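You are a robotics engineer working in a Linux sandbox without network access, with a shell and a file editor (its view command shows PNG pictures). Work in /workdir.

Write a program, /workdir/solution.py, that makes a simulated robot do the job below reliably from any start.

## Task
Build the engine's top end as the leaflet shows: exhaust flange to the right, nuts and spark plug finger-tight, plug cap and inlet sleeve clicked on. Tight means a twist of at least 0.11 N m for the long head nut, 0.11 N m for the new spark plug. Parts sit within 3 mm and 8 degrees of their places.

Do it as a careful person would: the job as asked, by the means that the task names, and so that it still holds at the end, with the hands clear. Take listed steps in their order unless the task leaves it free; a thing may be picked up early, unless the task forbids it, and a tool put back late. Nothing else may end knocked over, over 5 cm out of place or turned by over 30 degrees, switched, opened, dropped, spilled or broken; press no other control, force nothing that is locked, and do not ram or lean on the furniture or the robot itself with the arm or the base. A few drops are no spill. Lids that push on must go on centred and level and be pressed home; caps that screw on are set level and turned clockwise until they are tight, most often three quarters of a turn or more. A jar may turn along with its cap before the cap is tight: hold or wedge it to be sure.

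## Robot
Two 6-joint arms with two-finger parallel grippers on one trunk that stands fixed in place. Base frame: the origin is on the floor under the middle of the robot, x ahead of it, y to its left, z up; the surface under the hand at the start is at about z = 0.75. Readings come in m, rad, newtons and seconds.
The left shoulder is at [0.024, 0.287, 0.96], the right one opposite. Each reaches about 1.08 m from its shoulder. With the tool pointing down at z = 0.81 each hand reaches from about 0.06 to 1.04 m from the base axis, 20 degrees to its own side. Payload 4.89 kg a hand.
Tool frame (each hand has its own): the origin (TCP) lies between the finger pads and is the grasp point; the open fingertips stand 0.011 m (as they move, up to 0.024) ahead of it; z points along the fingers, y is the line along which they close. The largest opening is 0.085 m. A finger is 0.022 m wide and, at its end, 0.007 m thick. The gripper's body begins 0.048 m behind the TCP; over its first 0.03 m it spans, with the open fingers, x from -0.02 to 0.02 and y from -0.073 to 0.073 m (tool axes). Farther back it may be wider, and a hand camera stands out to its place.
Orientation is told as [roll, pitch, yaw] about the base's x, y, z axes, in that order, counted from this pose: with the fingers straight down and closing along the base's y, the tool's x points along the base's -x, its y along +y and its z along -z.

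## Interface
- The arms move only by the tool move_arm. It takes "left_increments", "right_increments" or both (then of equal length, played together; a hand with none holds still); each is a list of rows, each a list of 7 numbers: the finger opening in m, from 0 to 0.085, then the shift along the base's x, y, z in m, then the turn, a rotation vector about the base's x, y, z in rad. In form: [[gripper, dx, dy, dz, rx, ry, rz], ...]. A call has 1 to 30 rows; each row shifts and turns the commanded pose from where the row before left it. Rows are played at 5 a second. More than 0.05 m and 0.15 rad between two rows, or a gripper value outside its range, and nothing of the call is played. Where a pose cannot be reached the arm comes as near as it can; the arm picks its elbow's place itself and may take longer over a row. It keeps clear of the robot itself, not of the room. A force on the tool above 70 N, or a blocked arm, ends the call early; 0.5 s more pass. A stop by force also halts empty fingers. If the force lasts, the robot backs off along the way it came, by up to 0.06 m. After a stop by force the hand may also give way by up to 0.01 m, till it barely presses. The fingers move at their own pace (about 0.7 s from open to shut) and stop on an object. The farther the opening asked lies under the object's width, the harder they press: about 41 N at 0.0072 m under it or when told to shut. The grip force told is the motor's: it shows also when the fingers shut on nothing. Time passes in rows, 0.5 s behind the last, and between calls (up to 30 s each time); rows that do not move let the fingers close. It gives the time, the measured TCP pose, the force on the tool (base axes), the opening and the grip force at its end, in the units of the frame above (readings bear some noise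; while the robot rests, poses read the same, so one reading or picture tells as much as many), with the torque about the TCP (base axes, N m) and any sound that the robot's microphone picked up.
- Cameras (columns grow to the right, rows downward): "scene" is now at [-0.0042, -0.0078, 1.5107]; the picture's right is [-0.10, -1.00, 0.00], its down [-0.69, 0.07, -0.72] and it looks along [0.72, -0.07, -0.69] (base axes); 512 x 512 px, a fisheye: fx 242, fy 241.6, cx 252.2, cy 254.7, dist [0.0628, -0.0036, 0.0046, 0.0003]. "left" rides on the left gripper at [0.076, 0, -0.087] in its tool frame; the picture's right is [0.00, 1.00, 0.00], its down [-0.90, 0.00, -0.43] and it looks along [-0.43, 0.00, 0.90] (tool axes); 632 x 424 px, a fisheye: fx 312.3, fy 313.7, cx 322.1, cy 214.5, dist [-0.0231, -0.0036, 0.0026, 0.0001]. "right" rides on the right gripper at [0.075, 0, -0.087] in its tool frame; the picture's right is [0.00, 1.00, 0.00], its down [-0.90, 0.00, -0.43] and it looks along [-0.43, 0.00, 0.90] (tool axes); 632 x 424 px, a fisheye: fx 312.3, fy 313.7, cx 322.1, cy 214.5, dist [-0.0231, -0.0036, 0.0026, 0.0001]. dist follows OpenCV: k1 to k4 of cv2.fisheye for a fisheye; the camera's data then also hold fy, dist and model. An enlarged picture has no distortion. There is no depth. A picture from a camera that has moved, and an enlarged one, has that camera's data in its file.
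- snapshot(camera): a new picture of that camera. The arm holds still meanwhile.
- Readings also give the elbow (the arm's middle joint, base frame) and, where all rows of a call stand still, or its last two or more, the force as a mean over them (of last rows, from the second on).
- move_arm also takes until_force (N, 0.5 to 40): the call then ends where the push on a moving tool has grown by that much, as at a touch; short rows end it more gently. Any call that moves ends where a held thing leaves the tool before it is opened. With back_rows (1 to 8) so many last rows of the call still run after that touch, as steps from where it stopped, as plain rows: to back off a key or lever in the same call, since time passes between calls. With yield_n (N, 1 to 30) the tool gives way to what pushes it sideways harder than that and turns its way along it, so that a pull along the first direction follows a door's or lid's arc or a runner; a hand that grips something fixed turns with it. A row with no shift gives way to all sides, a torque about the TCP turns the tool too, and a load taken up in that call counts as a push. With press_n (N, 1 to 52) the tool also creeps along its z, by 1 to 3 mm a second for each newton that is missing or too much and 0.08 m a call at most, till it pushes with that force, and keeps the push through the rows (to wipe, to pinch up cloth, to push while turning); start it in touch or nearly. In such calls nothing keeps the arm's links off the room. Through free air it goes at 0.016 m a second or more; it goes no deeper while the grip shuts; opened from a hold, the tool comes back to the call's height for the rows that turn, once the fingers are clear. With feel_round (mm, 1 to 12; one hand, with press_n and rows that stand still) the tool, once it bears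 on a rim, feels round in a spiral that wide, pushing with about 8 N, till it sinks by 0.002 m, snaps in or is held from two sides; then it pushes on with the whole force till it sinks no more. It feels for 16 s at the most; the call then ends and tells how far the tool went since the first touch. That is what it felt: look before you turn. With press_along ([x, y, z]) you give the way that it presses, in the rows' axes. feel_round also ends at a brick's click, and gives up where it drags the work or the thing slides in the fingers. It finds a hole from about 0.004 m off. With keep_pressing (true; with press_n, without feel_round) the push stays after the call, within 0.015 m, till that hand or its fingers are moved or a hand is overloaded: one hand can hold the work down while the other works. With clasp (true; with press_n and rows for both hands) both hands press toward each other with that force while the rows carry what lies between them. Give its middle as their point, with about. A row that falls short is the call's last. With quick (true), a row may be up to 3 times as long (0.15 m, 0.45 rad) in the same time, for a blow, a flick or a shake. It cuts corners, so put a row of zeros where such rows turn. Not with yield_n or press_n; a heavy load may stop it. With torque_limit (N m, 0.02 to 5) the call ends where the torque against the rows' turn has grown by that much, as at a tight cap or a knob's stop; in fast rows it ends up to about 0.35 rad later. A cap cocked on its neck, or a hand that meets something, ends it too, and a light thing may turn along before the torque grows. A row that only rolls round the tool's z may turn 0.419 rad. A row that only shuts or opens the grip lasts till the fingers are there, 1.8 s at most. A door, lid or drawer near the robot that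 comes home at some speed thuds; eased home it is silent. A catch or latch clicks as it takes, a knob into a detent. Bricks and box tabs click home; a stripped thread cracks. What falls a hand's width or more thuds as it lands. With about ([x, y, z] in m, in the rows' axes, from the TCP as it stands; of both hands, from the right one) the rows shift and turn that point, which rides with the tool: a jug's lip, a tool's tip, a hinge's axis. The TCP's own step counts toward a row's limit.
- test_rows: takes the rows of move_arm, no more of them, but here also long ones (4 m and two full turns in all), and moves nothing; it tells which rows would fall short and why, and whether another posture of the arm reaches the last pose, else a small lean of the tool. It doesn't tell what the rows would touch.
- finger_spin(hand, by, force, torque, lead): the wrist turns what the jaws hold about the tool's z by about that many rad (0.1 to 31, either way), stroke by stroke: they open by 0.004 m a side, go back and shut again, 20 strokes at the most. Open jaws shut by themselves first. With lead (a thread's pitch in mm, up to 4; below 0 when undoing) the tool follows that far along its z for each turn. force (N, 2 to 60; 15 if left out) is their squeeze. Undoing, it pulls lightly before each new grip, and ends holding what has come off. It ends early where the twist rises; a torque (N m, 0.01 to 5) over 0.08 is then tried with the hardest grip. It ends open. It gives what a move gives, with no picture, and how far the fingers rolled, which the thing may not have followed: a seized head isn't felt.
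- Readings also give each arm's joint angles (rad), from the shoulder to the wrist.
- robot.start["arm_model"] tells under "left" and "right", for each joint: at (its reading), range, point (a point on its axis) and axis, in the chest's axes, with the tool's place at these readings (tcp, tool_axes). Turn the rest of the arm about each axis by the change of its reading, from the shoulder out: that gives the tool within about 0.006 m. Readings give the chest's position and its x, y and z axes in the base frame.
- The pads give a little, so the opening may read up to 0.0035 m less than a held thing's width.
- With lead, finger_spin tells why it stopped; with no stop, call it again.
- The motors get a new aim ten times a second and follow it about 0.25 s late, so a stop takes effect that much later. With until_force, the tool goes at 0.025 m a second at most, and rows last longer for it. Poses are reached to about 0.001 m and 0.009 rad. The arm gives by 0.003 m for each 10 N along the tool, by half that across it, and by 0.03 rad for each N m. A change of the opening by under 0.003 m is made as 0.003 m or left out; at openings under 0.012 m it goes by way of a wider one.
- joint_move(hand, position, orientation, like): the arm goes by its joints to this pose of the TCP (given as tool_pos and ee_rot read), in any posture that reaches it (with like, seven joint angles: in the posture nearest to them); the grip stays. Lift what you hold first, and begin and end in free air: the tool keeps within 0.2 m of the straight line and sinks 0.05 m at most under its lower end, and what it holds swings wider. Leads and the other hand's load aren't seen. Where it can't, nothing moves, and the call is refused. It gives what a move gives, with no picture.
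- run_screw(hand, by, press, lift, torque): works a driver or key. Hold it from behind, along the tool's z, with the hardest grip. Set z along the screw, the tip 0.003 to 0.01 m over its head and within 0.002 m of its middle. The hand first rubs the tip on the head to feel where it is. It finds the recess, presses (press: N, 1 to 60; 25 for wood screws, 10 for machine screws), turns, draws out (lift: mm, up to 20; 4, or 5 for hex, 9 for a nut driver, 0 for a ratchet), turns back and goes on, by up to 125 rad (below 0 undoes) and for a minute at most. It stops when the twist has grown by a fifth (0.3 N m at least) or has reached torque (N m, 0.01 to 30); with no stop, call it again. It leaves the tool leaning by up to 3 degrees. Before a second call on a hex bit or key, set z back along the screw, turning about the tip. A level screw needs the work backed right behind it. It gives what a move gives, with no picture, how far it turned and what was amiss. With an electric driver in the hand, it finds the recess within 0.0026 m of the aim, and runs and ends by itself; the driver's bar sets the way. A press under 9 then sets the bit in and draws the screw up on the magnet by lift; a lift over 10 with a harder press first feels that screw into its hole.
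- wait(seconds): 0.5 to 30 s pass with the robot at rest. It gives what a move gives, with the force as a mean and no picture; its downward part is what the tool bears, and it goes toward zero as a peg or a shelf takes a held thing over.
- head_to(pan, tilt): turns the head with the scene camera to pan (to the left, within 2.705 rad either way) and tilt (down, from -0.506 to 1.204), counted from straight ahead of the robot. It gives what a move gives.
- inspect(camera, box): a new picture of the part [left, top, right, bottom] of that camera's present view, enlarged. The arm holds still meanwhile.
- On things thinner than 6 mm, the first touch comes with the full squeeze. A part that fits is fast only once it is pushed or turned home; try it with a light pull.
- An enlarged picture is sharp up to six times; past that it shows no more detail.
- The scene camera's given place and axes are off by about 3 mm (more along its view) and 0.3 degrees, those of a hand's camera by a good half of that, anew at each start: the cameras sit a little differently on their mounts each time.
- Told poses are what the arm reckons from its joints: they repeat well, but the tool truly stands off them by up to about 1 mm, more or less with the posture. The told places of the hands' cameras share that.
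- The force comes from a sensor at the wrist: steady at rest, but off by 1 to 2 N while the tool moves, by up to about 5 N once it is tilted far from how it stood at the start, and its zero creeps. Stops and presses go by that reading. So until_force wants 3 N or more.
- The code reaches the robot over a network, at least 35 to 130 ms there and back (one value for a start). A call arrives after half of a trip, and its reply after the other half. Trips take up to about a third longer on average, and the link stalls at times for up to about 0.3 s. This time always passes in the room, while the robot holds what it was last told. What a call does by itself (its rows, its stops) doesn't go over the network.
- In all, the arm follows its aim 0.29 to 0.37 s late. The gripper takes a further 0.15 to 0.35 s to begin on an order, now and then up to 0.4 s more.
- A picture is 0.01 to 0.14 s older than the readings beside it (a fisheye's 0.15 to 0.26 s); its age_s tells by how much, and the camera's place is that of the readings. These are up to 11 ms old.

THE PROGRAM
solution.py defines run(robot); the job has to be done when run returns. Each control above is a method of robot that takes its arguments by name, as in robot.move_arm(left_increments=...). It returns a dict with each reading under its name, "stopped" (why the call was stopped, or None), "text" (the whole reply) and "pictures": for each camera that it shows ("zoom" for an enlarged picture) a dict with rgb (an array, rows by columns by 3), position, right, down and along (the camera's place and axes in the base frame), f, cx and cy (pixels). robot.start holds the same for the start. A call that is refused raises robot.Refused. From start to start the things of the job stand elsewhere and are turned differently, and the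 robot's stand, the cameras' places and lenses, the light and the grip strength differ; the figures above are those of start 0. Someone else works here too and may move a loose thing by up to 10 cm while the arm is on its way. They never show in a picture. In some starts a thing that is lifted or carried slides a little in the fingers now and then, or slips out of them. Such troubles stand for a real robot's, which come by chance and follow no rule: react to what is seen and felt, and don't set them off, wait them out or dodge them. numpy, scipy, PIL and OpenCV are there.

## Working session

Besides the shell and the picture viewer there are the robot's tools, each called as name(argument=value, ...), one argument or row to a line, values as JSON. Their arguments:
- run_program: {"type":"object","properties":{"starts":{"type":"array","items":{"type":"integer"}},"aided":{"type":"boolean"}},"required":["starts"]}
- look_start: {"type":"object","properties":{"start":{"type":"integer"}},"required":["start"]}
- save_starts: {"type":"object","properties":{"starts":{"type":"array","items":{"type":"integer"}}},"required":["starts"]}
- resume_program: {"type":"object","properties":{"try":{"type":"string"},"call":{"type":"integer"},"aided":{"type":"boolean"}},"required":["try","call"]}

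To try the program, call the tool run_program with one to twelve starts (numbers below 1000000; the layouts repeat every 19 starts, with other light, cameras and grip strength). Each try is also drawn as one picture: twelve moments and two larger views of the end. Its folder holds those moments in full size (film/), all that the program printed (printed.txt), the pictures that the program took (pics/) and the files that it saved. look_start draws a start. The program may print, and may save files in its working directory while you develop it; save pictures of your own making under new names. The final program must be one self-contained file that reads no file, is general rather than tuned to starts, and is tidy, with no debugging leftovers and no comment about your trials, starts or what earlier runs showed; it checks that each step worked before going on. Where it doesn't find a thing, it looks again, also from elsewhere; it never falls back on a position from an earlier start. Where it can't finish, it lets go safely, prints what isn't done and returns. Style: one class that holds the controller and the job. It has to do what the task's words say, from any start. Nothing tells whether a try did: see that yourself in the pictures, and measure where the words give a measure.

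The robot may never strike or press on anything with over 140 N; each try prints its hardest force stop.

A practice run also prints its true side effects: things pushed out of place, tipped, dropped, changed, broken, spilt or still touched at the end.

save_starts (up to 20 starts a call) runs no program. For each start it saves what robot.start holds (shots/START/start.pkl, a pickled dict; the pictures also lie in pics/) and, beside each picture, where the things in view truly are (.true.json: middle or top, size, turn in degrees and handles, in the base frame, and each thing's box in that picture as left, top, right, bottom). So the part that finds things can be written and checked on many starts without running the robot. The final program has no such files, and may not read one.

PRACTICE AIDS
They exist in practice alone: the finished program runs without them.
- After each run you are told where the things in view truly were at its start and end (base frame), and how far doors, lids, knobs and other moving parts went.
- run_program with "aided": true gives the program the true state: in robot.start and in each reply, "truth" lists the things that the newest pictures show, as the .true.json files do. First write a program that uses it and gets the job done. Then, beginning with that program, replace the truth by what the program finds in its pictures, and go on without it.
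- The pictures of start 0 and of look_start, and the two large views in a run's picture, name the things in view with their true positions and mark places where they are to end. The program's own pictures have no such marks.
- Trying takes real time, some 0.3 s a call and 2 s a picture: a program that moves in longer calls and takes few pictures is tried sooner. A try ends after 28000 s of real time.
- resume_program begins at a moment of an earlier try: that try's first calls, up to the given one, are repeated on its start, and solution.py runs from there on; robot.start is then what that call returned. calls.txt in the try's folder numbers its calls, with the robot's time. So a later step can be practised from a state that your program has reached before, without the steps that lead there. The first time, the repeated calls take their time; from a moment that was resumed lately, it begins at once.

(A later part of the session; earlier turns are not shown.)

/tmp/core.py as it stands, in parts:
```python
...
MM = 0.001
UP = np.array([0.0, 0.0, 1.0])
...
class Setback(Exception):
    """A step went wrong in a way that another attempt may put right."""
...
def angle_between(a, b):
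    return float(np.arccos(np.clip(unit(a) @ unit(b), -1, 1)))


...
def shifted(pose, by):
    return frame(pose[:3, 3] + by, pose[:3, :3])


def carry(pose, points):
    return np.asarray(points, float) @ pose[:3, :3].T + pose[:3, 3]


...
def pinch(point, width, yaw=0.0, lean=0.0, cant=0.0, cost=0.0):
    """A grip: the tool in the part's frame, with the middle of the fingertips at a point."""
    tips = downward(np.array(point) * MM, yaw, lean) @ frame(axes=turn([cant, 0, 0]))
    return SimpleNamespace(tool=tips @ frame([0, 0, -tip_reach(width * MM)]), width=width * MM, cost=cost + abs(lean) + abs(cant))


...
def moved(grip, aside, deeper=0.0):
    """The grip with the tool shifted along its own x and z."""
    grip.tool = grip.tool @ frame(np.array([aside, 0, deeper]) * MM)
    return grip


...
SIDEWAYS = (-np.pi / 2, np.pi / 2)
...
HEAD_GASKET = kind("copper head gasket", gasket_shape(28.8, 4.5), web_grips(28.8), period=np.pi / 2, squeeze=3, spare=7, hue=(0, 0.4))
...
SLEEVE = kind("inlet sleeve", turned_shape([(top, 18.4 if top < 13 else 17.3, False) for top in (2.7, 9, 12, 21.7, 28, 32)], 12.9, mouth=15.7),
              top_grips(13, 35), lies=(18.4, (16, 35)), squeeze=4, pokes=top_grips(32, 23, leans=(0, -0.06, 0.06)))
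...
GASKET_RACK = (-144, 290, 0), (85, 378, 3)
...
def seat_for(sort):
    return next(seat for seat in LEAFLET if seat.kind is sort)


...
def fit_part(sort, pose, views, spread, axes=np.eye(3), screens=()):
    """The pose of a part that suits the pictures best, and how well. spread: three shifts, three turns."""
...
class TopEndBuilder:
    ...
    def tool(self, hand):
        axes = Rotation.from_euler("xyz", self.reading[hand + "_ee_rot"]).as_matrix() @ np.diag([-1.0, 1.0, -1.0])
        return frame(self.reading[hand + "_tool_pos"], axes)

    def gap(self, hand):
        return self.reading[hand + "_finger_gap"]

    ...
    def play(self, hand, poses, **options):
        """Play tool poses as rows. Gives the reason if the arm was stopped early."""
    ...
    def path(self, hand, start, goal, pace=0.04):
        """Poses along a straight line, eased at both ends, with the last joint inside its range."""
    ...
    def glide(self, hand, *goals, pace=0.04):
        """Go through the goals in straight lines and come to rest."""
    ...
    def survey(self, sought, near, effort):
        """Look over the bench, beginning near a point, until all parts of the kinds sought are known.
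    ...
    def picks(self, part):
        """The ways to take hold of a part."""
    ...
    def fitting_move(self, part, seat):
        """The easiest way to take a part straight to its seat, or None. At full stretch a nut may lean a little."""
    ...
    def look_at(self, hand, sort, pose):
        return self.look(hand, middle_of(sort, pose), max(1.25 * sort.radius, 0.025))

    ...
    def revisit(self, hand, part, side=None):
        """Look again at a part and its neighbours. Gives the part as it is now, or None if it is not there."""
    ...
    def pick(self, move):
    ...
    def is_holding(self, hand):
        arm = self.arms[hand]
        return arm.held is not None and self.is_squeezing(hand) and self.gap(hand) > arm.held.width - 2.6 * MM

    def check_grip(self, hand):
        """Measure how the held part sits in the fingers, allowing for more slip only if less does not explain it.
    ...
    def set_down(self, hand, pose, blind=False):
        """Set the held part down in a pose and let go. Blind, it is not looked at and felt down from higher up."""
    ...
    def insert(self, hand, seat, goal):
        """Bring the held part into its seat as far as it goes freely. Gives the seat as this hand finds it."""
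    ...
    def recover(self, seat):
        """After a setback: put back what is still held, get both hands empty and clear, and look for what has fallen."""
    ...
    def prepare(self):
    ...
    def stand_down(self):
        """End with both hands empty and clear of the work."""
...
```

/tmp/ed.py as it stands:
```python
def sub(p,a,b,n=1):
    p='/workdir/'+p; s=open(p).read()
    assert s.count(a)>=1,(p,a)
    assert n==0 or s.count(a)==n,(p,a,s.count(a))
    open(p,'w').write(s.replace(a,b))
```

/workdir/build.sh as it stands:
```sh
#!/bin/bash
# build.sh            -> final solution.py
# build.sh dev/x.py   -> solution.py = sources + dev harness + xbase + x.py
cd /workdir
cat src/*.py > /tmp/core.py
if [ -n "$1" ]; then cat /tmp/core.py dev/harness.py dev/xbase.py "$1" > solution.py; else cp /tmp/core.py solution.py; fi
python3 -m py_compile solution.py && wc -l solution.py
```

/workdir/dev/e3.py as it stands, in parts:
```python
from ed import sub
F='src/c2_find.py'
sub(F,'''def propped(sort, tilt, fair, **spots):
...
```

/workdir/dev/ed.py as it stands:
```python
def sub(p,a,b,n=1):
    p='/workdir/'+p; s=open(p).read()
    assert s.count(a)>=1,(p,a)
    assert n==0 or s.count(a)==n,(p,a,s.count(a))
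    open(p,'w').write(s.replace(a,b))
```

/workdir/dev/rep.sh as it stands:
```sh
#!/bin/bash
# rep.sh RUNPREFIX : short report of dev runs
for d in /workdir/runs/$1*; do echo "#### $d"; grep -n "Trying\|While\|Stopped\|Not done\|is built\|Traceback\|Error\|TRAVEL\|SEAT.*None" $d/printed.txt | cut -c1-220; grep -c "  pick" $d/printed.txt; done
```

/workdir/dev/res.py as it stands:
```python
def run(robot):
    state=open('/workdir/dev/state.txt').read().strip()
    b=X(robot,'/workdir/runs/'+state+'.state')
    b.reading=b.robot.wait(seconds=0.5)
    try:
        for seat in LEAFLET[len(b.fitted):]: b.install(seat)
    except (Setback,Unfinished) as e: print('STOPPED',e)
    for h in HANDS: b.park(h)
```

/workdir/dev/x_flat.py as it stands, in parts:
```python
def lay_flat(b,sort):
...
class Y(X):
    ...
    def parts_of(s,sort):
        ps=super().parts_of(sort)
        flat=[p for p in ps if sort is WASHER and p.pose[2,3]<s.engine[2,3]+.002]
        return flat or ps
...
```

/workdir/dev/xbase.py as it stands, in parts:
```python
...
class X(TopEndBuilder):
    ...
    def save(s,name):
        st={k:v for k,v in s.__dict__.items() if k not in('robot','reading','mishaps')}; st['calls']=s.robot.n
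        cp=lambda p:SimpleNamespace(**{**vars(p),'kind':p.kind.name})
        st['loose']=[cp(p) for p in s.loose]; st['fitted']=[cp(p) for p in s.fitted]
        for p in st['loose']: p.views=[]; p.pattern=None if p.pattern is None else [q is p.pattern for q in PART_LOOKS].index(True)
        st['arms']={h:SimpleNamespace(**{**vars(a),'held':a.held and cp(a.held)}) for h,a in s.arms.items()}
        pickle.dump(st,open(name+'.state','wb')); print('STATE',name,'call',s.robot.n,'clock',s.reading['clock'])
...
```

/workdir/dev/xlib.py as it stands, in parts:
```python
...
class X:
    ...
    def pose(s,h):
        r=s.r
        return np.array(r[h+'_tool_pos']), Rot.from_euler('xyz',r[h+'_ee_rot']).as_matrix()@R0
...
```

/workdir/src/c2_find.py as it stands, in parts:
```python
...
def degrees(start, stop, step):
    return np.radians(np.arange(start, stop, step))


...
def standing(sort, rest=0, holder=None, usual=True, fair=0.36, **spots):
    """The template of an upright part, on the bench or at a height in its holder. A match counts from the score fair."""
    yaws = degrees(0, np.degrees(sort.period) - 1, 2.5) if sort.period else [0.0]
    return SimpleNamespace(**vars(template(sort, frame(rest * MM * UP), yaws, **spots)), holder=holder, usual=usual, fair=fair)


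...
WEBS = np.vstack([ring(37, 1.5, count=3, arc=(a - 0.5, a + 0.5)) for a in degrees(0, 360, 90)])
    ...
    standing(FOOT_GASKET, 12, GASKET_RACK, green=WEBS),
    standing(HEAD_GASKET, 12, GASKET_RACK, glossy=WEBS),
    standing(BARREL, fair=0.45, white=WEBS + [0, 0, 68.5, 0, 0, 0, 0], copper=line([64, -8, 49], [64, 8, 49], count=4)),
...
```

```bash
cd /workdir; dev/rep.sh 036 | cut -c1-200 | uniq -f3 -c | head -60; grep -n "" runs/036_start30/printed.txt | sed -n '/===== 4/,$p' | grep -v make_out | head -50 | cut -c1-220
```

```text
      1 #### /workdir/runs/036_start30
      1 99:Trying again: the left arm stopped in row 8 (left hand): the held thing left the tool; the commanded pose is now the measured one.
      1 136:Trying again: the left arm stopped in row 9 (left hand): the held thing left the tool; the commanded pose is now the measured one.
      1 363:Trying again: the fingers did not close on the copper head gasket.
      1 650:Trying again: the copper head gasket has not come to stand ready.
      1 682:Trying again: the copper head gasket is not as it was seen.
      6 958:Trying again: the copper head gasket has not come to stand ready.
      1 2371:Stopped: the copper head gasket could not be fitted.
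      1 2372:Not done: copper head gasket, cylinder head, head washer, head washer, head washer, head washer, long head nut, long head nut, long head nut, long head nut, new spark plug, red plug cap, inlet sl
      2 8
      1 441:Trying again: the right arm stopped in row 22 (right hand): the held thing left the tool; the commanded pose is now the measured one.
      1 485:The top end is built.
      2 26
      1 470:The top end is built.
      2 24
      1 464:The top end is built.
      2 22
      1 223:Trying again: the head washer cannot be taken hold of again.
      1 397:Trying again: the right arm stopped in row 17 (right hand): the held thing left the tool; the commanded pose is now the measured one.
      1 510:The top end is built.
      2 27
      1 353:Trying again: the long head nut is not as it was seen.
      1 482:The top end is built.
      2 25
      1 417:Trying again: the right arm stopped in row 22 (right hand): the held thing left the tool; the commanded pose is now the measured one.
      1 481:The top end is built.
      2 24
      1 55:Trying again: the hollow dowel cannot be made out in the fingers.
      2 340:Trying again: the right arm stopped in row 5 (right hand): the held thing left the tool; the commanded pose is now the measured one.
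      1 543:The top end is built.
      1 28
127:===== 4 copper head gasket
128:    stock 101 at [-92. 334.] + -
129:    fit 102_gasket_measure q 1.00 d [-1.7 -0.7  0.1] t [-0.   0.   0.4]
130:  pick copper head gasket left at [-93.7 333.3  12.8] lean 0 w 18/27 cost 0.8 -> seat
131:    fit 103_gasket_measure q 0.97 d [-0.1  0.2 -0.3] t [-0.  0. -0.]
132: 390.3 #170 l until_force=6: tcp [-130.1  333.9   29.5] F [-0.3 -0.4  0.3] gap 27.7/0.1 
133: 392.8 #172 l jaws 15.4: tcp [-130.1  333.9   29.7] F [-1.  0.  2.] gap 18.3/19.2 
134:    fit 104_gasket_check_grip q 0.60 d [-0.7 -0.3 -0.2] t [-0.3  0.5  0.9]
135: 397.1 #175 l : tcp [-171.8  211.3  120.1] part [-135.8  210.2  102.5] F [ 0.2 -0.1 -0.5] gap 15.2/0.0 stopped in row 9 (left hand): the held thing left the tool
136:Trying again: the left arm stopped in row 9 (left hand): the held thing left the tool; the commanded pose is now the measured one.
137: 399.7 #177 l jaws 21.4: tcp [-172.   211.1  120.2] part [-136.   210.   102.6] F [-0.4  0.1 -0.7] gap 21.1/0.1 
138:    stock 105 at [-136.  210.] + -
139:    stock 106 at [-100.  220.] + -
140:    stock 107 at [-100.  380.] + -
141:    stock 108 at [120. 380.] + gasket[42, 334]1.0 -
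142:    stock 109 at [ 42. 334.] + head[98, 216]1.3 gasket[-72, 340]0.9 -
143:    fit 110_gasket_measure q 0.17 d [-0.5  0.4 -0.1] t [0.  0.  0.1]
144:    fit 111_gasket_measure q 0.25 d [ 0.4 -1.1  1.6] t [ 4.8  0.  -0.1]
169:    stock 136 at [-72. 340.] + gasket[40, 336]0.9 gasket[-96, 336]0.9 - gasket[-72, 340]0.9
170:    fit 137_gasket_measure q 0.03 d [-0.3 -1.5 -0. ] t [ 0.  -0.   1.1]
171:    fit 138_gasket_measure q 0.13 d [ 0.  -2.6 -1.4] t [-7.2  8.4 -2.9]
196:    stock 163 at [ 40. 336.] + -
197:    fit 164_gasket_measure q 0.10 d [-0.7  0.1 -0. ] t [-0.  -0.  -1.3]
198:    fit 165_gasket_measure q 0.24 d [-1.2 -0.5 -3.5] t [-0.2  5.2 -1.3]
223:    stock 190 at [-96. 336.] + gasket[12, 336]0.8 -
224:    fit 191_gasket_measure q 0.17 d [ 0.2 -0.4  0. ] t [-0.  0.  5.]
225:    fit 192_gasket_measure q 0.24 d [-0.2 -1.3 -0.8] t [3.8 0.3 0. ]
250:    stock 217 at [ 12. 336.] + gasket[40, 336]0.9 gasket[-74, 336]0.8 - gasket[12, 336]0.8
251:    fit 218_gasket_measure q 0.11 d [ 0.2 -1.1  0. ] t [-0.  -0.   0.1]
252:    fit 219_gasket_measure q 0.22 d [-0.2 -1.5 -1.6] t [ 5.3  0.  -0. ]
277:    stock 244 at [-74. 336.] + gasket[-98, 336]0.9 - gasket[-74, 336]0.8
278:    fit 245_gasket_measure q 0.10 d [-0.  -0.3  0. ] t [-0.   0.   0.1]
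279:    fit 246_gasket_measure q 0.20 d [ 0.  -1.3 -0.7] t [ 4.2  0.1 -0. ]
304:    stock 271 at [-98. 336.] + -
305:    fit 272_gasket_measure q 0.17 d [ 0.1 -0.2  0. ] t [-0.  0.  5.]
306:    fit 273_gasket_measure q 0.24 d [-0.1 -1.4 -0.8] t [4.2 0.3 0. ]
331:    stock 298 at [ 42. 336.] + gasket[-30, 336]0.8 -
332:    fit 299_gasket_measure q 0.13 d [ 0.5 -0.6  0. ] t [ 0.  -0.  -2.4]
333:    fit 300_gasket_measure q 0.24 d [ 0.2  0.1 -0.4] t [ 2.2 -0.1 -0. ]
358:  pick copper head gasket left at [ 43.9 336.   12.8] lean 46 w 16/25 cost 1.6 -> seat
359:    fit 325_gasket_measure q 0.15 d [-4. -1.  0.] t [-0.  -0.  -2.4]
360:    fit 326_gasket_measure q 0.32 d [ 0.   0.2 -2.8] t [-10.5  -0.3  -0.2]
361: 523.2 #215 l until_force=6: tcp [ 76.9 330.7  32. ] F [ 0.  -2.  -0.9] gap 25.7/0.1 
362: 525.9 #217 l jaws 13.2: tcp [ 76.9 330.7  32.1] F [ 0.2 -1.8 -1.2] gap 13.7/0.1 
363:Trying again: the fingers did not close on the copper head gasket.
364: 528.3 #219 l jaws 19.2: tcp [ 76.9 330.7  32.1] F [-0.1 -1.7 -1.3] gap 19.5/0.1 
365:    stock 327 at [-30. 336.] + gasket[-94, 336]0.8 - gasket[-30, 336]0.8
366:    fit 328_gasket_measure q 0.10 d [ 0.1 -1.  -0. ] t [-0.   0.   2.7]
367:    fit 329_gasket_measure q 0.20 d [ 0.3 -0.1 -1. ] t [-4.6  0.6  0.1]
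392:    stock 354 at [-94. 336.] + -
```

```bash
cd /workdir; for s in 30 38 43 47 48; do echo "### $s"; grep -v make_out runs/036_start$s/printed.txt | grep -B7 -A5 "Trying again: the .* arm stopped" | grep -v "^Trying" | cut -c1-200 | sed 's/(right hand): the held thing left the tool//' | head -42; done
```

```text
### 30
    fit 080_flange_flange_side q 0.00 d [ 0. -0.  0.] t [-0.  0.  0.]
  pick cylinder barrel left at [-53.3 191.3  35. ] lean 7 w 26/35 cost 0.7 -> seat
    fit 081_barrel_measure q 0.76 d [ 0.3  0.2 -0.3] t [-0. -0. -0.]
 303.3 #127 l until_force=6: tcp [-13.3 191.   85.7] F [-0.2 -0.7  0.3] gap 35.1/0.0 
 305.9 #129 l jaws 13.7: tcp [-13.1 191.2  85.9] F [0.3 0.9 1.3] gap 25.7/42.0 
    fit 082_barrel_check_grip q 0.80 d [ 0.8 -0.5  0.3] t [ 0.2  0.  -0.4]
 311.3 #132 l : tcp [-14.2 190.9 238.7] part [-53.5 190.6 152.2] F [-0.4 -1.  -0.9] gap 14.0/0.1 heard: thud | stopped in row 8 (left hand): the held thing left the tool
 314.2 #134 l jaws 28.7: tcp [-14.1 190.8 239. ] part [-53.4 190.5 152.5] F [-0.5 -1.2 -0.9] gap 29.3/0.2 
    stock 083 at [-53. 190.] + barrel[-59, 178]1.9 - head[82, 202]2.2
    stock 084 at [-59. 178.] + -
    fit 085_barrel_measure q 0.95 d [0.7 0.  0.2] t [-0.   0.  -1.3]
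    fit 086_flange_flange_side q 0.63 d [ 0.1 -0.3 -0.1] t [ 0.  0. -0.]
--
    fit 102_gasket_measure q 1.00 d [-1.7 -0.7  0.1] t [-0.   0.   0.4]
  pick copper head gasket left at [-93.7 333.3  12.8] lean 0 w 18/27 cost 0.8 -> seat
    fit 103_gasket_measure q 0.97 d [-0.1  0.2 -0.3] t [-0.  0. -0.]
 390.3 #170 l until_force=6: tcp [-130.1  333.9   29.5] F [-0.3 -0.4  0.3] gap 27.7/0.1 
 392.8 #172 l jaws 15.4: tcp [-130.1  333.9   29.7] F [-1.  0.  2.] gap 18.3/19.2 
    fit 104_gasket_check_grip q 0.60 d [-0.7 -0.3 -0.2] t [-0.3  0.5  0.9]
 397.1 #175 l : tcp [-171.8  211.3  120.1] part [-135.8  210.2  102.5] F [ 0.2 -0.1 -0.5] gap 15.2/0.0 stopped in row 9 (left hand): the held thing left the tool
 399.7 #177 l jaws 21.4: tcp [-172.   211.1  120.2] part [-136.   210.   102.6] F [-0.4  0.1 -0.7] gap 21.1/0.1 
    stock 105 at [-136.  210.] + -
    stock 106 at [-100.  220.] + -
    stock 107 at [-100.  380.] + -
    stock 108 at [120. 380.] + gasket[42, 334]1.0 -
### 38
    fit 256_sleeve_measure q 0.85 d [ 0.2 -0.7  0.2] t [-0. -0. -0.]
    fit 257_sleeve_measure q 0.62 d [ 1.3 -1.1  0. ] t [ 0. -0.  0.]
  pick inlet sleeve right at [  87.9 -360.7   16.2] lean 7 w 35/44 cost 0.2 -> seat
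    fit 258_sleeve_measure q 0.82 d [-0.5  0.5 -0.4] t [-0. -0. -0.]
1919.1 #596 r until_force=6: tcp [  85.5 -359.6   37.5] F [-0.2 -0.3  0.5] gap 44.1/0.0 
1922.1 #598 r jaws 31.0: tcp [  85.5 -359.6   37.5] F [-0.3  0.   0.5] gap 31.8/3.2 
1932.5 #600 r : tcp [-37.6 -98.4 214.9] part [-35.6 -98.3 177.2] F [-0.3  0.1 -0.2] gap 30.8/0.0 heard: thud | stopped in row 22 
1935.4 #602 r jaws 38.0: tcp [-37.6 -98.3 214.9] part [-35.7 -98.1 177.2] F [-0.1  0.2  0.1] gap 38.1/0.1 
    stock 259 at [-36. -98.] + sleeveL[-8, -111]1.5 -
    stock 260 at [  -8. -111.] + -
    fit 261_sleeve_measure q 0.55 d [ 0.1  0.1 -0.9] t [ 0.6 -0.  -0. ]
    fit 262_sleeve_measure q 0.29 d [0.1 0.9 2.3] t [0.1 0.  0. ]
### 43
  pick new spark plug right at [ -49.6 -280.    33. ] lean 0 w 12/21 cost 0.1 -> seat
    fit 219_plug_measure q 0.51 d [-0.1  0.2  0.1] t [ 0.   0.  -1.7]
    fit 220_plug_measure q 0.57 d [-0.8  0.2 -0.2] t [-0.  -0.  -0.1]
1626.5 #544 r until_force=6: tcp [ -50.5 -280.5   54.7] F [ 0.9 -1.  -0.2] gap 21.1/0.0 
1629.4 #546 r jaws -0.2: tcp [ -50.5 -280.5   54.6] F [ 0.9 -1.2  0. ] gap 12.1/31.2 
    fit 221_plug_check_grip q 0.65 d [-0.2 -0.7  0.2] t [-0.1 -1.2 -0. ]
1635.8 #549 r : tcp [ -20.  -111.8  231.8] part [ -19.8 -112.1  177. ] F [ 1.1 -1.5 -0.1] gap 0.0/22.9 heard: thud | stopped in row 17 
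1638.5 #551 r jaws 14.8: tcp [ -20.  -111.8  231.6] part [ -19.8 -112.   176.8] F [ 1.1 -1.1 -0.5] gap 14.7/0.1 
    stock 222 at [ -20. -112.] + plugL[-8, -188]2.0 -
    stock 223 at [  -8. -188.] + -
    fit 224_plug_measure q 0.60 d [ 0.  -0.5  0.8] t [ 0.6  3.3 -1.9]
  pick new spark plug right at [  -9.1 -188.8   10.5] lean 4 w 12/21 cost 1.8 -> (array([  42.4, -240. ,   10.5]), 'L')
### 47
    fit 259_cap_measure q 0.60 d [-0.1 -0.4  0.2] t [-0.9 -0.   0. ]
  pick red plug cap right at [  46.2 -323.6    9.9] lean 30 w 20/29 cost 1.1 -> (array([  10., -240.,    0.]), '')
    fit 260_cap_measure q 0.81 d [-0.1 -0.2 -1. ] t [ 0. -0. -0.]
1825.4 #544 r until_force=6: tcp [  42.4 -330.4   26.5] F [-0.1 -0.8 -0.3] gap 29.1/0.0 
1829.0 #546 r jaws 12.0: tcp [  42.5 -330.4   26.6] F [ 0.3 -1.1 -0.2] gap 20.0/37.4 
    fit 261_cap_check_grip q 0.71 d [ 0.1 -0.6  0.2] t [0.  0.5 0. ]
1836.2 #549 r : tcp [  19.1 -269.7   58.7] part [  26.6 -253.3   27.5] F [ 1.  -1.9  1.2] gap 11.6/8.4 stopped in row 22 
1839.1 #551 r jaws 23.0: tcp [  19.1 -269.7   58.8] part [  26.6 -253.4   27.5] F [ 1.1 -2.4 -1.6] gap 22.4/0.2 
    stock 262 at [  27. -253.] + capL[25, -247]2.1 -
    stock 263 at [  25. -247.] + -
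    fit 264_cap_measure q 0.59 d [-0.1 -0.8  0.4] t [ 0.1 -0.  -0. ]
  pick red plug cap right at [  24.6 -247.7    9.9] lean 25 w 20/29 cost 1.2 -> (array([  30., -240.,    0.]), '')
### 48
    stock 207 at [ -98. -109.] + -
    fit 208_nut_measure q 0.76 d [-0.1 -0.3  1. ] t [ 1.9 -0.   0. ]
  pick long head nut right at [ -97.3 -107.5    6.4] lean 30 w 15/24 cost 3.0 -> (array([ -49.1, -220.2,    0. ]), '')
    fit 209_nut_measure q 0.87 d [-0.1  0.2 -0.5] t [1. 0. 0.]
1221.2 #464 r until_force=6: tcp [-108.5 -104.3   31. ] F [-0.1 -0.8  2. ] gap 24.4/0.2 
1225.0 #466 r jaws 3.0: tcp [-108.1 -103.8   35.1] F [-0.7 -0.1 10.7] gap 9.9/25.4 
1226.3 #467 r : tcp [-108.4 -104.4   58.7] part [ -85.5 -110.8   29.8] F [-0.2 -0.7  0.3] gap 2.0/0.1 stopped in row 5 
1229.1 #469 r jaws 18.0: tcp [-108.3 -104.3   58.7] part [ -85.4 -110.7   29.8] F [ 0.1 -0.8 -0.1] gap 18.1/0.0 
    stock 210 at [  81. -141.] + - nut[66, -151]1.4 nut[68, -138]1.0
    fit 211_nut_measure q 0.72 d [-0.  -0.3 -1. ] t [ 2.7 -0.   0. ]
  pick long head nut right at [  79.6 -141.7    6.5] lean 25 w 15/24 cost 1.4 -> (array([  90.6, -159.6,    0. ]), '')
    fit 212_nut_measure q 0.72 d [ 0.2 -0.4 -2.2] t [-0.6  0.  -0. ]
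--
    fit 301_sleeve_measure q 0.82 d [ 0.7 -0.   0.2] t [-0.  0.  0.]
    fit 302_sleeve_measure q 0.62 d [ 0.6 -1.2 -0.1] t [-0. -0. -0.]
  pick inlet sleeve right at [-115.7 -292.3   16.2] lean 7 w 35/44 cost 0.3 -> seat
    fit 303_sleeve_measure q 0.80 d [0.1 0.3 0.4] t [-0.  0.  0.]
2092.9 #711 r until_force=6: tcp [-115.4 -289.1   37.6] F [-0.1  0.8  0.3] gap 44.0/0.1 
2095.8 #713 r jaws 31.0: tcp [-115.5 -289.1   37.7] F [-0.2  0.6  1.3] gap 32.1/2.2 
2097.5 #714 r : tcp [-115.8 -289.3   65.7] part [-115.9 -292.2   28.6] F [-0.6  0.6  0. ] gap 31.2/0.0 stopped in row 5 
2100.1 #716 r jaws 38.0: tcp [-115.8 -289.3   65.7] part [-115.9 -292.2   28.6] F [-0.5  0.9  0. ] gap 37.9/0.1 
    stock 304 at [-116. -292.] + sleeve[-114, -292]2.0 -
    stock 305 at [-114. -292.] + -
    fit 306_sleeve_measure q 0.85 d [ 0.8 -0.1  0.2] t [-0.  0.  0.]
    fit 307_sleeve_measure q 0.61 d [ 0.9 -1.2 -0.1] t [-0.  0. -0.]
```

```bash
cd /workdir; cat dev/x_sleeve.py; ls runs | tail -22 | tr '\n' ' '; for d in runs/034*; do echo "## $d"; grep -i "jaws\|left the\|sq" $d/printed.txt | cut -c1-170 | head -40; done
```

```text
def trace(b,hand,n,tag):
    out=[]
    for _ in range(n):
        r=b.robot.move_arm(**{hand+'_increments':[[b.arms[hand].opening,0,0,0,0,0,0]]}); b.reading=r
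        out.append(f"{b.gap(hand)*1000:.1f}/{r[hand+'_finger_force']:.0f}{'!'*bool(r['stopped'])}")
    print('TRACE',tag,*out)
def run(robot):
    b=X(robot); b.prepare(); b.save('n0')
    seat=LEAFLET[16]; part=b.parts_of(SLEEVE)[0]
    for sq,dz in [(6,0),(2,0),(3.5,0),(9,0),(14,0),(6,5),(6,-6),(3.5,5),(6,0),(2,0),(3.5,0),(9,0)]:
      try:
        part=b.revisit('right',part) if part.pattern is None or not part.views else part
        m=b.fitting_move(part,seat); hand=m.hand; arm=b.arms[hand]; arm.opening=m.opening
        pose=m.start; grasp=shifted(pose@m.grip.tool,dz*MM*UP)
        b.travel(hand,b.hover_over(grasp,SLEEVE,pose))
        pose,q=b.measure(SLEEVE,pose,[b.look_at(hand,SLEEVE,pose)],2*MM); grasp=shifted(pose@m.grip.tool,dz*MM*UP); part.pose=pose
        b.glide(hand,b.hover_over(grasp,SLEEVE,pose,3*MM),pace=.015); b.glide(hand,grasp,pace=.01)
        arm.opening=(35-sq)*MM; trace(b,hand,9,f'sq {sq} dz {dz} shut')
        b.shot(hand,b.tool(hand)[:3,3],.04,'sleeve')
        b.play(hand,[shifted(grasp,k*4*MM*UP) for k in (1,2,3,4,4)]); trace(b,hand,6,'          lifted')
        b.glide(hand,shifted(grasp,.5*MM*UP),pace=.01); b.set_jaws(hand,.044); b.glide(hand,b.hover_over(grasp,SLEEVE,pose))
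      except Setback as e: print('SETBACK',e); b.set_jaws(hand,.05); b.withdraw(hand)
    try:
        m=b.fetch(LEAFLET[14]); print('FETCHED'); b.set_down(m.hand,b.arms[m.hand].held.home)
    except (Setback,Unfinished) as e: print('SETBACK',e)
    b.stand_down()
031_start13 031_start5 032_start13 032_start5 033_start20 033_start21 033_start22 033_start25 034_start20 034_start25 035_start27 035_start30 035_start31 035_start33 036_start30 036_start38 036_start39 036_start42 036_start43 036_start45 036_start47 036_start48 ## runs/034_start20
TRACE sq 6 dz 0 shut 30.8/4 30.8/4 30.8/4 30.8/4 30.8/4 30.8/4 30.8/4 30.8/4 30.8/4
 149.4 #65 r jaws 44.0: tcp [  48.1 -372.9   37.2] F [0.  0.2 1.1] gap 44.4/0.1 
TRACE sq 2 dz 0 shut 42.8/0! 33.7/1 33.7/1 33.7/1 33.7/0 33.7/1 33.7/0 33.7/0 33.7/1
 176.4 #89 r jaws 44.0: tcp [  47.8 -371.8   37.6] F [-0.8 -1.   0. ] gap 44.4/0.0 
TRACE sq 3.5 dz 0 shut 32.5/2 32.5/2 32.5/2 32.5/2 32.5/2 32.5/2 32.5/2 32.5/2 32.5/2
 202.5 #113 r jaws 44.0: tcp [  47.7 -370.8   37.2] F [-1.1 -0.7  0.2] gap 44.0/0.2 
TRACE sq 9 dz 0 shut 28.7/6 28.7/7 28.7/7 28.7/7 28.7/7 28.7/7 28.7/7 28.7/7 28.7/7
 228.8 #137 r jaws 44.0: tcp [  48.6 -370.4   36.9] F [-1.1 -0.3  0.3] gap 44.0/0.0 
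TRACE sq 14 dz 0 shut 26.0/14 26.0/14 26.0/14 26.0/14 26.0/15 26.0/14 26.0/14 26.0/14 26.0/14
 255.3 #161 r jaws 44.0: tcp [  48.5 -369.4   36.9] F [-1.2 -0.1 -0.3] gap 44.0/0.0 
TRACE sq 6 dz 5 shut 30.4/4 30.4/4 30.4/4 30.4/4 30.4/4 30.4/4 30.4/4 30.4/4 30.4/4
 281.1 #185 r jaws 44.0: tcp [  48.8 -369.6   41.4] F [ 0.  -0.6  0.2] gap 44.0/0.1 
TRACE sq 6 dz -6 shut 31.3/5 31.3/5 31.3/6 31.3/5 31.3/6 31.3/5 31.3/6 31.3/5 31.3/5
 307.7 #209 r jaws 44.0: tcp [  49.5 -369.    31.3] F [-0.6 -0.2 -0.3] gap 44.4/0.0 
TRACE sq 3.5 dz 5 shut 32.5/2 32.5/2 32.5/3 32.5/2 32.5/2 32.5/2 32.5/2 32.5/1 32.5/2
 333.6 #233 r jaws 44.0: tcp [  49.2 -369.1   41.8] F [-0.6 -0.7  0. ] gap 44.0/0.0 
TRACE sq 6 dz 0 shut 30.8/3 30.8/4 30.8/3 30.8/3 30.8/3 30.8/4 30.8/4 30.8/4 30.8/4
 360.4 #257 r jaws 44.0: tcp [  48.4 -368.    36.8] F [-1.2  0.1  0.3] gap 44.0/0.0 
TRACE sq 2 dz 0 shut 33.7/1 33.7/2 33.7/1 33.7/1 33.7/1 33.7/0 33.7/1 33.7/1 33.7/1
 386.7 #281 r jaws 44.0: tcp [  49.3 -368.1   36.9] F [ 0.4 -0.8  0.2] gap 44.4/0.2 
TRACE sq 3.5 dz 0 shut 32.5/2 32.5/2 32.5/2 32.5/2 32.5/2 32.5/2 32.5/2 32.5/2 32.5/2
 413.1 #305 r jaws 44.0: tcp [  49.2 -367.6   37.5] F [-0.3 -0.2 -0.3] gap 44.0/0.0 
TRACE sq 9 dz 0 shut 28.4/6 28.7/7 28.7/6 28.7/7 28.7/6 28.7/7 28.7/6 28.7/7 28.7/7
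 439.2 #329 r jaws 44.0: tcp [  48.4 -367.8   37.7] F [-0.3 -0.7  0.4] gap 44.0/0.0 
 459.7 #339 r jaws 12.0: tcp [-148.3 -375.8   26.9] F [-0.4 -1.   1.6] gap 24.0/34.3 
 474.2 #347 r jaws 29.0: tcp [ -38.9 -280.2   27.9] part [ -16.3 -280.2   10.9] F [-0.4 -1.1  0.6] gap 28.4/0.0 
## runs/034_start25
TRACE sq 6 dz 0 shut 29.2/6 29.2/6 29.2/6 29.2/6 29.2/6 29.2/6 29.2/6 29.2/6 29.2/5
 151.9 #65 r jaws 44.0: tcp [ 146.7 -331.    36.6] F [-0.3 -0.4  1.4] gap 44.0/0.1 
TRACE sq 2 dz 0 shut 33.7/1 33.2/1 33.2/2 33.2/2 33.2/2 33.2/1 33.2/1 33.2/1 33.7/2
 177.2 #89 r jaws 44.0: tcp [ 144.7 -330.3   37. ] F [-0.3 -1.   0.6] gap 44.4/0.0 
TRACE sq 3.5 dz 0 shut 32.0/3 32.0/2 32.0/2 32.0/2 32.0/2 32.0/2 32.0/2 32.0/2 32.0/2
 202.4 #113 r jaws 44.0: tcp [ 145.  -330.4   37.1] F [-1.1 -0.4  0.8] gap 44.0/0.1 
TRACE sq 9 dz 0 shut 24.8/25 30.8/14! 31.3/17! 30.4/13! 28.4/11 27.5/8 27.5/8 27.5/8 27.5/9
 230.4 #137 r jaws 44.0: tcp [ 144.4 -330.2   37.9] F [-0.2 -1.3  1.2] gap 44.0/0.0 
TRACE sq 14 dz 0 shut 25.2/18 25.2/18 25.2/18 25.2/18 25.2/18 25.2/18 25.2/18 25.2/18 25.2/18
 256.5 #161 r jaws 44.0: tcp [ 143.9 -330.5   38.3] F [ 0.  -1.4  0.7] gap 44.4/0.0 
TRACE sq 6 dz 5 shut 32.8/4! 32.5/11! 29.9/4 29.9/4 29.9/4 29.9/4 29.9/4 29.9/4 29.9/4
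 282.7 #185 r jaws 44.0: tcp [ 145.1 -330.7   42. ] F [-0.8 -0.7  1.5] gap 44.0/0.0 
TRACE sq 6 dz -6 shut 34.0/2! 34.0/2! 35.5/3! 26.4/22 32.8/3! 26.4/22 26.0/21 29.2/8 38.4/0!
 303.3 #201 r : tcp [ 145.3 -331.    47.4] F [-0.7 -0.7  0.4] gap 32.5/2.0 stopped in row 5 (right hand): the held thing left the tool
 311.4 #208 r : tcp [ 145.2 -331.3   45.7] F [-1.1 -0.7  2.6] gap 29.2/8.4 stopped in row 1 (right hand): the held thing left the tool
 312.7 #209 r : tcp [ 145.1 -330.7   34.2] F [-0.8 -1.   3. ] gap 33.2/9.7 stopped in row 4 (right hand): the held thing left the tool
 314.9 #210 r : tcp [ 145.1 -329.9   33.3] F [-0.1 -0.9  3.2] gap 30.8/4.4 stopped in row 2 (right hand): the held thing left the tool
SETBACK the right arm stopped in row 2 (right hand): the held thing left the tool; the commanded pose is now the measured one
 316.6 #211 r jaws 50.0: tcp [ 145.1 -329.9   33.3] F [ 0.3 -0.7  1.6] gap 50.0/0.1 
TRACE sq 3.5 dz 5 shut 31.3/3 31.3/3 31.3/3 31.3/3 31.3/2 31.3/3 31.3/2 31.3/3 31.3/3
 341.9 #235 r jaws 44.0: tcp [ 144.7 -330.3   41.8] F [-1.  -1.4  0.4] gap 44.0/0.1 
TRACE sq 6 dz 0 shut 28.1/7 28.1/7 28.1/7 28.1/7 28.1/7 28.1/7 28.1/7 28.1/7 28.1/7
 367.5 #259 r jaws 44.0: tcp [ 144.7 -330.3   37. ] F [-0.4 -0.6  1.1] gap 43.5/0.0 
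TRACE sq 2 dz 0 shut 33.2/2 33.2/1 33.2/1 33.2/1 33.2/1 33.2/1 33.2/1 33.2/1 33.2/1
 392.9 #283 r jaws 44.0: tcp [ 144.9 -330.2   36.7] F [-0.4  0.   1.4] gap 44.0/0.0 
TRACE sq 3.5 dz 0 shut 32.0/2 32.0/2 32.0/2 32.0/3 32.0/2 32.0/2 32.0/2 32.0/2 32.0/2
 418.1 #307 r jaws 44.0: tcp [ 144.8 -330.    37.1] F [-0.9 -0.9  0.7] gap 43.5/0.0 
TRACE sq 9 dz 0 shut 26.9/11 27.5/9 27.5/8 27.5/9 27.5/8 27.5/9 27.5/8 27.5/9 27.5/8
 444.8 #331 r jaws 44.0: tcp [ 144.3 -329.7   37.2] F [-0.2 -0.4  1.3] gap 44.0/0.0 
 462.2 #341 r jaws -0.2: tcp [ -85.7 -380.6   28.2] F [-0.7 -0.1  2. ] gap 12.1/32.5 
 477.3 #349 r jaws 17.1: tcp [  15.3 -256.2   53.5] part [  10.6 -239.2   -0.2] F [0.5 2.1 2.5] gap 16.8/0.0 
 498.5 #359 r jaws -0.2: tcp [  10.8 -239.3   54.2] F [-1.1 -1.1  1.6] gap 12.1/32.5 
 508.8 #367 r jaws 17.1: tcp [  11.3 -239.3   55.5] part [  10.2 -239.4    1. ] F [-0.1 -0.5  0.3] gap 17.7/0.1 
```

```bash
cd /workdir; grep -h "jaws.*gap" runs/0{25,26,27,28,29,30,33}_*/printed.txt | grep -E "jaws (2[3-9]|3[01])\.0: .*gap (2[4-9]|3[0-4])\.[0-9]/[1-9]" | cut -c1-150 | head -20; echo; grep -h "stock.*gasket\[" runs/03[3-6]*/printed.txt | grep -oE "gasket\[-?[0-9]+, 3[0-9]+\][0-9.]+" | awk -F'[][]' '{split($2,a,","); k=(a[1]<-30?"near":"far"); print k,$3}' | sort | uniq -c
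```

```text
 657.9 #262 r jaws 29.0: tcp [  -2.2 -256.2   36. ] F [0.2 0.5 0.4] gap 30.8/7.1 stopped in row 3 (right hand): the held thing left the tool
 590.5 #227 r jaws 29.0: tcp [  24.  -421.5   37.7] F [ 0.8 -0.1  0.5] gap 30.0/4.1 
1973.7 #578 r jaws 29.0: tcp [  86.  -377.8   37.5] F [ 0.6 -1.7 -0.2] gap 30.4/5.4 
1896.9 #638 r jaws 29.0: tcp [ -43.3 -377.7   39. ] F [0.4 0.5 2.1] gap 30.3/3.9 
2525.7 #813 r jaws 29.0: tcp [-116.1 -288.1   37.2] F [0.  0.1 0.3] gap 30.4/4.0 
2578.8 #836 r jaws 29.0: tcp [-123.7 -269.7   38.6] F [-0.1  0.8  0.6] gap 30.7/3.6 stops so far: 1, the hardest at 128 N
2127.4 #686 r jaws 29.0: tcp [ -27.4 -363.    37. ] F [ 0.5 -0.4  0.6] gap 30.9/3.6 
1984.8 #600 r jaws 29.0: tcp [  -1.8 -254.5   39. ] F [0.9 0.3 0.2] gap 28.8/5.3 
1766.7 #546 r jaws 29.0: tcp [  24.8 -421.3   37. ] F [ 0.7  0.  -0.3] gap 29.1/4.7 
1877.7 #610 r jaws 29.0: tcp [ 144.7 -330.2   37.5] F [-0.3 -0.3  1.6] gap 28.4/19.7 
1899.7 #624 r jaws 29.0: tcp [ 148.8 -329.8   36.3] F [-0.5 -0.9  0.5] gap 29.6/1.7 
1923.8 #641 r jaws 29.0: tcp [ 143.2 -328.8   38.4] F [-0.5 -1.2  0.1] gap 30.4/4.0 

      4 far 0.8
     44 far 0.9
     83 far 1.0
      3 far 1.1
      1 far 1.2
      1 far 2.5
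     16 far 2.6
      1 far 2.7
     20 near 0.8
     23 near 0.9
      2 near 2.0
      3 near 2.1
      9 near 2.2
      4 near 2.3
```

```bash
cd /workdir; cat dev/x_flat.py; for s in 13 5; do echo "## $s"; sed -n '/copper/,$p' runs/032_start$s/printed.txt | grep -v "stock" | head -26 | cut -c1-190; done
```

```text
def lay_flat(b,sort):
    seat=seat_for(sort); part=b.next_move(b.parts_of(sort),seat).part
    b.mishaps=[]
    for spot in b.free_spots(part):
        if not b.fitting_move(SimpleNamespace(kind=sort,pose=upright(spot,.3),was=part),seat): continue
        ms=b.moves([p for p in b.picks(part) if angle_between(p.grip.tool[:3,2],-UP)<.01],[upright(spot+3*MM*UP*(1+(sort is not WASHER)),y) for y in degrees(17,360,30)],.03)
        ms=ms or b.moves(b.picks(part),[upright(spot+7*MM*UP,y) for y in degrees(17,360,30)],.03)
        if ms:
            m=ms[0]; m.part=b.revisit(m.hand,part) ; b.pick(m); b.set_down(m.hand,upright(spot,yaw_of(m.goal)),blind=True)
            return b.loose[-1]
class Y(X):
    only=None
    def parts_of(s,sort):
        ps=super().parts_of(sort)
        flat=[p for p in ps if sort is WASHER and p.pose[2,3]<s.engine[2,3]+.002]
        return flat or ps
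def run(robot):
    b=Y(robot); b.prepare()
    for i in (2,3,4,5,6,7):
        seat=LEAFLET[i]
        try:
            if seat.kind.height<5*MM:
                print('LAY',seat.kind.name); lay_flat(b,seat.kind)
            b.install(seat)
        except (Setback,Unfinished) as e:
            print('Stopped',e); break
    b.stand_down()
## 13
LAY copper head gasket
    fit 041_gasket_measure q 1.00 d [-1.7 -1.1  0.2] t [-0.  -0.   2.6]
  pick copper head gasket left at [-91.7 336.1  12.8] lean 0 w 18/27 cost 0.3 -> (array([-69.8, 200.1,   6. ]), '')
    fit 042_gasket_measure q 0.98 d [-1.3 -2.2  0.6] t [0. 0. 0.]
 319.0 #120 l until_force=6: tcp [-56.9 334.2  30.6] F [ 0.4  0.6 -0.2] gap 27.5/0.1 
 322.4 #122 l jaws 15.4: tcp [-57.  334.2  30.6] F [ 0.1  0.6 -0.2] gap 18.0/20.1 
    fit 043_gasket_check_grip q 0.91 d [-0.8  0.   0.2] t [ 0.3  0.  -0.5]
 335.1 #127 l until_force=3: tcp [-78.5 165.   24.5] part [-69.5 199.9   6.5] F [0.1 0.5 0.4] gap 18.0/19.5 stopped in row 20 (left hand): FORCE
 338.2 #129 l jaws 23.0: tcp [-78.6 164.8  25.3] part [-69.6 199.7   7.3] F [0.3 0.3 0.1] gap 23.2/0.1 
STATE n2 call 130 clock 339.5
===== 2 copper head gasket
    fit 045_gasket_measure q 1.00 d [-1.8 -0.5  0.3] t [ 0.   0.  -0.8]
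  pick copper head gasket left at [-69.7 199.5   1. ] lean 46 w 16/25 cost 1.5 -> seat
    fit 046_gasket_measure q 1.00 d [-0.2  0.6  0.3] t [-0. -0. -0.]
 355.5 #137 l until_force=6: tcp [-103.4  217.7   24.3] F [0.3 0.9 1.2] gap 25.2/0.0 stopped in row 6 (left hand): FORCE
 358.7 #139 l jaws 13.2: tcp [-103.4  217.8   24.6] F [0.4 1.2 0.2] gap 16.0/18.0 
    fit 047_gasket_check_grip q 0.91 d [-1.  -0.1 -0.2] t [-0.1 -0.6 -0.2]
    fit 048_engine_engine_in q 0.86 d [-0.4 -0.2  0. ] t [ 0. -0. -0.]
 365.4 #144 l : tcp [-36.5  72.9 209. ] part [  0.3  63.7 184.7] F [ 0.2  1.  -1.3] gap 10.4/0.1 stopped in row 1 (left hand): the held thing left the tool
Trying again: the left arm stopped in row 1 (left hand): the held thing left the tool; the commanded pose is now the measured one.
 368.2 #146 l jaws 19.2: tcp [-36.5  72.9 208.7] part [  0.3  63.7 184.4] F [-0.1  1.3 -1.4] gap 19.3/0.1 
    fit 051_gasket_measure q 0.21 d [ 2.4 -1.8  0.1] t [-0.  -0.  -0.5]
    fit 052_gasket_measure q 0.27 d [-0.4 -1.1  1.5] t [ 9.6 -3.3  1.9]
  pick copper head gasket left at [ 10.3 155.7   0.8] lean 46 w 16/25 cost 1.5 -> seat
    fit 053_gasket_measure q 0.22 d [-0.6  1.   0. ] t [0. 0. 5.]
    fit 054_gasket_measure q 0.25 d [ 0.4  0.5 -0.7] t [ 1.2  5.1 -0. ]
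## 5
LAY copper head gasket
    fit 042_gasket_measure q 1.00 d [-0.6 -1.1 -0.2] t [-0.   0.   2.6]
  pick copper head gasket left at [-90.3 335.9  12.8] lean 0 w 18/27 cost 0.3 -> (array([-70.2, 199.9,   6. ]), '')
    fit 043_gasket_measure q 0.99 d [-1.9 -1.7  0. ] t [-0.   0.   2.6]
 282.1 #118 l until_force=6: tcp [-56.1 334.5  29.5] F [ 0.3 -0.1 -0.2] gap 26.7/0.0 
 285.1 #120 l jaws 15.4: tcp [-56.1 334.5  29.8] F [-0.1  0.   0.2] gap 18.0/20.4 
    fit 044_gasket_check_grip q 0.88 d [0.  0.2 0.1] t [ 0.  -0.1 -0.4]
 297.9 #125 l until_force=3: tcp [-61.5 234.7  24.1] part [-69.6 199.9   6. ] F [ 0.4 -0.1  0.2] gap 18.0/20.5 stopped in row 19 (left hand): FORCE
 300.7 #127 l jaws 23.0: tcp [-61.6 234.5  25. ] part [-69.7 199.7   6.9] F [ 0.4 -0.4 -0.1] gap 23.2/0.1 
STATE n2 call 128 clock 302.0
===== 2 copper head gasket
    fit 046_gasket_measure q 1.00 d [-1.5 -1.6 -0. ] t [-0.   0.   1.9]
  pick copper head gasket left at [-71.7 198.3   0.7] lean 46 w 16/25 cost 1.5 -> seat
    fit 047_gasket_measure q 0.99 d [ 0.1  0.  -0.8] t [-0.  0. -0.]
 317.2 #135 l until_force=6: tcp [-109.9  197.5   23.9] F [ 2.2 -1.7  3.4] gap 26.0/0.0 stopped in row 5 (left hand): FORCE
 320.3 #137 l jaws 13.2: tcp [-109.7  197.3   24.3] F [ 1.6 -1.5  4.9] gap 16.1/19.9 
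    fit 048_gasket_check_grip q 0.92 d [ 0.7 -0.   0.5] t [ 0.1 -0.3  0.2]
 326.8 #140 l : tcp [-143.7  127.9  170.2] part [-103.1  132.2  149.7] F [ 1.6 -1.7  1.5] gap 12.7/0.0 heard: thud | stopped in row 16 (left hand): the held thing left the tool
Trying again: the left arm stopped in row 16 (left hand): the held thing left the tool; the commanded pose is now the measured one.
 329.6 #142 l jaws 19.2: tcp [-143.5  127.7  170.1] part [-102.9  132.1  149.6] F [ 1.6 -1.8  1.7] gap 18.9/0.1 
    fit 094_gasket_measure q 0.20 d [-0.9  0.2  0. ] t [0.  0.  2.6]
    fit 095_gasket_measure q 0.26 d [-0.2 -1.3 -1.1] t [3.6 0.2 0. ]
  pick copper head gasket left at [-96.3 335.9  12.8] lean 6 w 18/27 cost 0.7 -> seat
    fit 096_gasket_measure q 0.28 d [-2.7  1.5 -0.1] t [0.  0.  2.5]
    fit 097_gasket_measure q 0.32 d [-0.   0.5 -1.5] t [ 3.8  0.3 -0.1]
Trying again: the copper head gasket is not as it was seen.
```

```bash
cd /workdir; python3 - <<'EOF'
src=open('dev/x_flat.py').read().split('class Y')[0]
open('dev/x_hold.py','w').write(src+'''
def run(robot):
    b=X(robot); b.prepare(); b.save('n0')
    K=HEAD_GASKET; lay_flat(b,K); orig=K.grips
    for sq,lean,aside in [(3,-.8,11.8),(12,-.8,11.8),(12,-.65,11.8),(12,-.95,11.8),(12,-.5,11.8),(6,-.8,11.8),(12,-.8,11.8),(3,-.65,11.8)]:
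      try:
        K.squeeze=sq*MM; K.grips=[moved(pinch((-36.9,0,0),16.2,yaw,lean),aside) for yaw in SIDEWAYS]
        if not b.parts_of(K): b.survey([K],b.last_seen,1)
        part=b.revisit('left',max(b.parts_of(K),key=lambda p:p.score)); b.last_seen=part.pose[:3,3]
        m=min(b.picks(part),key=lambda p:p.cost); m.fits=True; hand=m.hand; arm=b.arms[hand]
        b.pick(m); t0=b.reading['clock']; g0=arm.held.grip.copy(); out=[]
        for k in range(10):
            b.play(hand,[shifted(arm.aim,d*MM*np.array([0,1,0])) for d in (0,4,10,4,0)])
            if not b.is_holding(hand): out.append('LOST'); break
            b.check_grip(hand); T=b.tool(hand); web=lambda g:carry(T@g,[-.0369,0,0])[2]*1000
            out.append(f"{b.reading['clock']-t0:.1f}s:{web(arm.held.grip)-web(g0):.1f}/{np.degrees(angle_between((T@arm.held.grip)[:3,2],UP)):.1f}")
        print('HOLD',sq,lean,*out)
        if b.is_holding(hand): b.set_down(hand,arm.held.home,blind=True)
        else: raise Setback('lost')
      except Setback as e:
        print('HOLD setback',sq,lean,e); b.delivered=False; b.recover(seat_for(K))
    K=SLEEVE; seat=seat_for(K)
    for sq in (4,7,4,7,10,4):
      try:
        K.squeeze=sq*MM
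        if not b.parts_of(K): b.survey([K],b.last_seen,1)
        part=b.revisit('right',b.parts_of(K)[0]); b.last_seen=part.pose[:3,3]; m=b.fitting_move(part,seat); hand=m.hand; arm=b.arms[hand]
        b.pick(m); t0=b.reading['clock']; g0=arm.held.grip.copy(); out=[]; home=arm.aim
        for k in range(5):
            b.glide(hand,shifted(home,.05*UP),home,pace=.03)
            v=b.look_at(hand,K,b.tool(hand)@g0); p,q=fit_part(K,v.tool@g0,[v],np.array([2,.5,3,10,60,10])*MM,v.tool[:3,:3])
            out.append(f"{b.reading['clock']-t0:.1f}s:{(p-v.tool@g0)[2,3]*1000:.1f}({q:.2f}) {b.gap(hand)*1000:.1f}/{b.reading[hand+'_finger_force']}")
        print('HOLD sleeve',sq,*out)
        b.set_down(hand,arm.held.home,blind=True)
      except Setback as e:
        print('HOLD sleeve setback',sq,e); b.delivered=False; b.recover(seat)
    b.stand_down(); print('.'*1500)
''')
EOF
cd dev; cat > /tmp/e.py <<'EOF'
import sys; sys.path.insert(0,'/workdir/dev')
from ed import sub
sub('src/c2_find.py','standing(HEAD_GASKET, 12, GASKET_RACK, glossy=WEBS)','standing(HEAD_GASKET, 12, GASKET_RACK, fair=0.56, glossy=WEBS)')
EOF
python3 /tmp/e.py; cd ..; ./build.sh dev/x_hold.py
```

```text
2074 solution.py
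```

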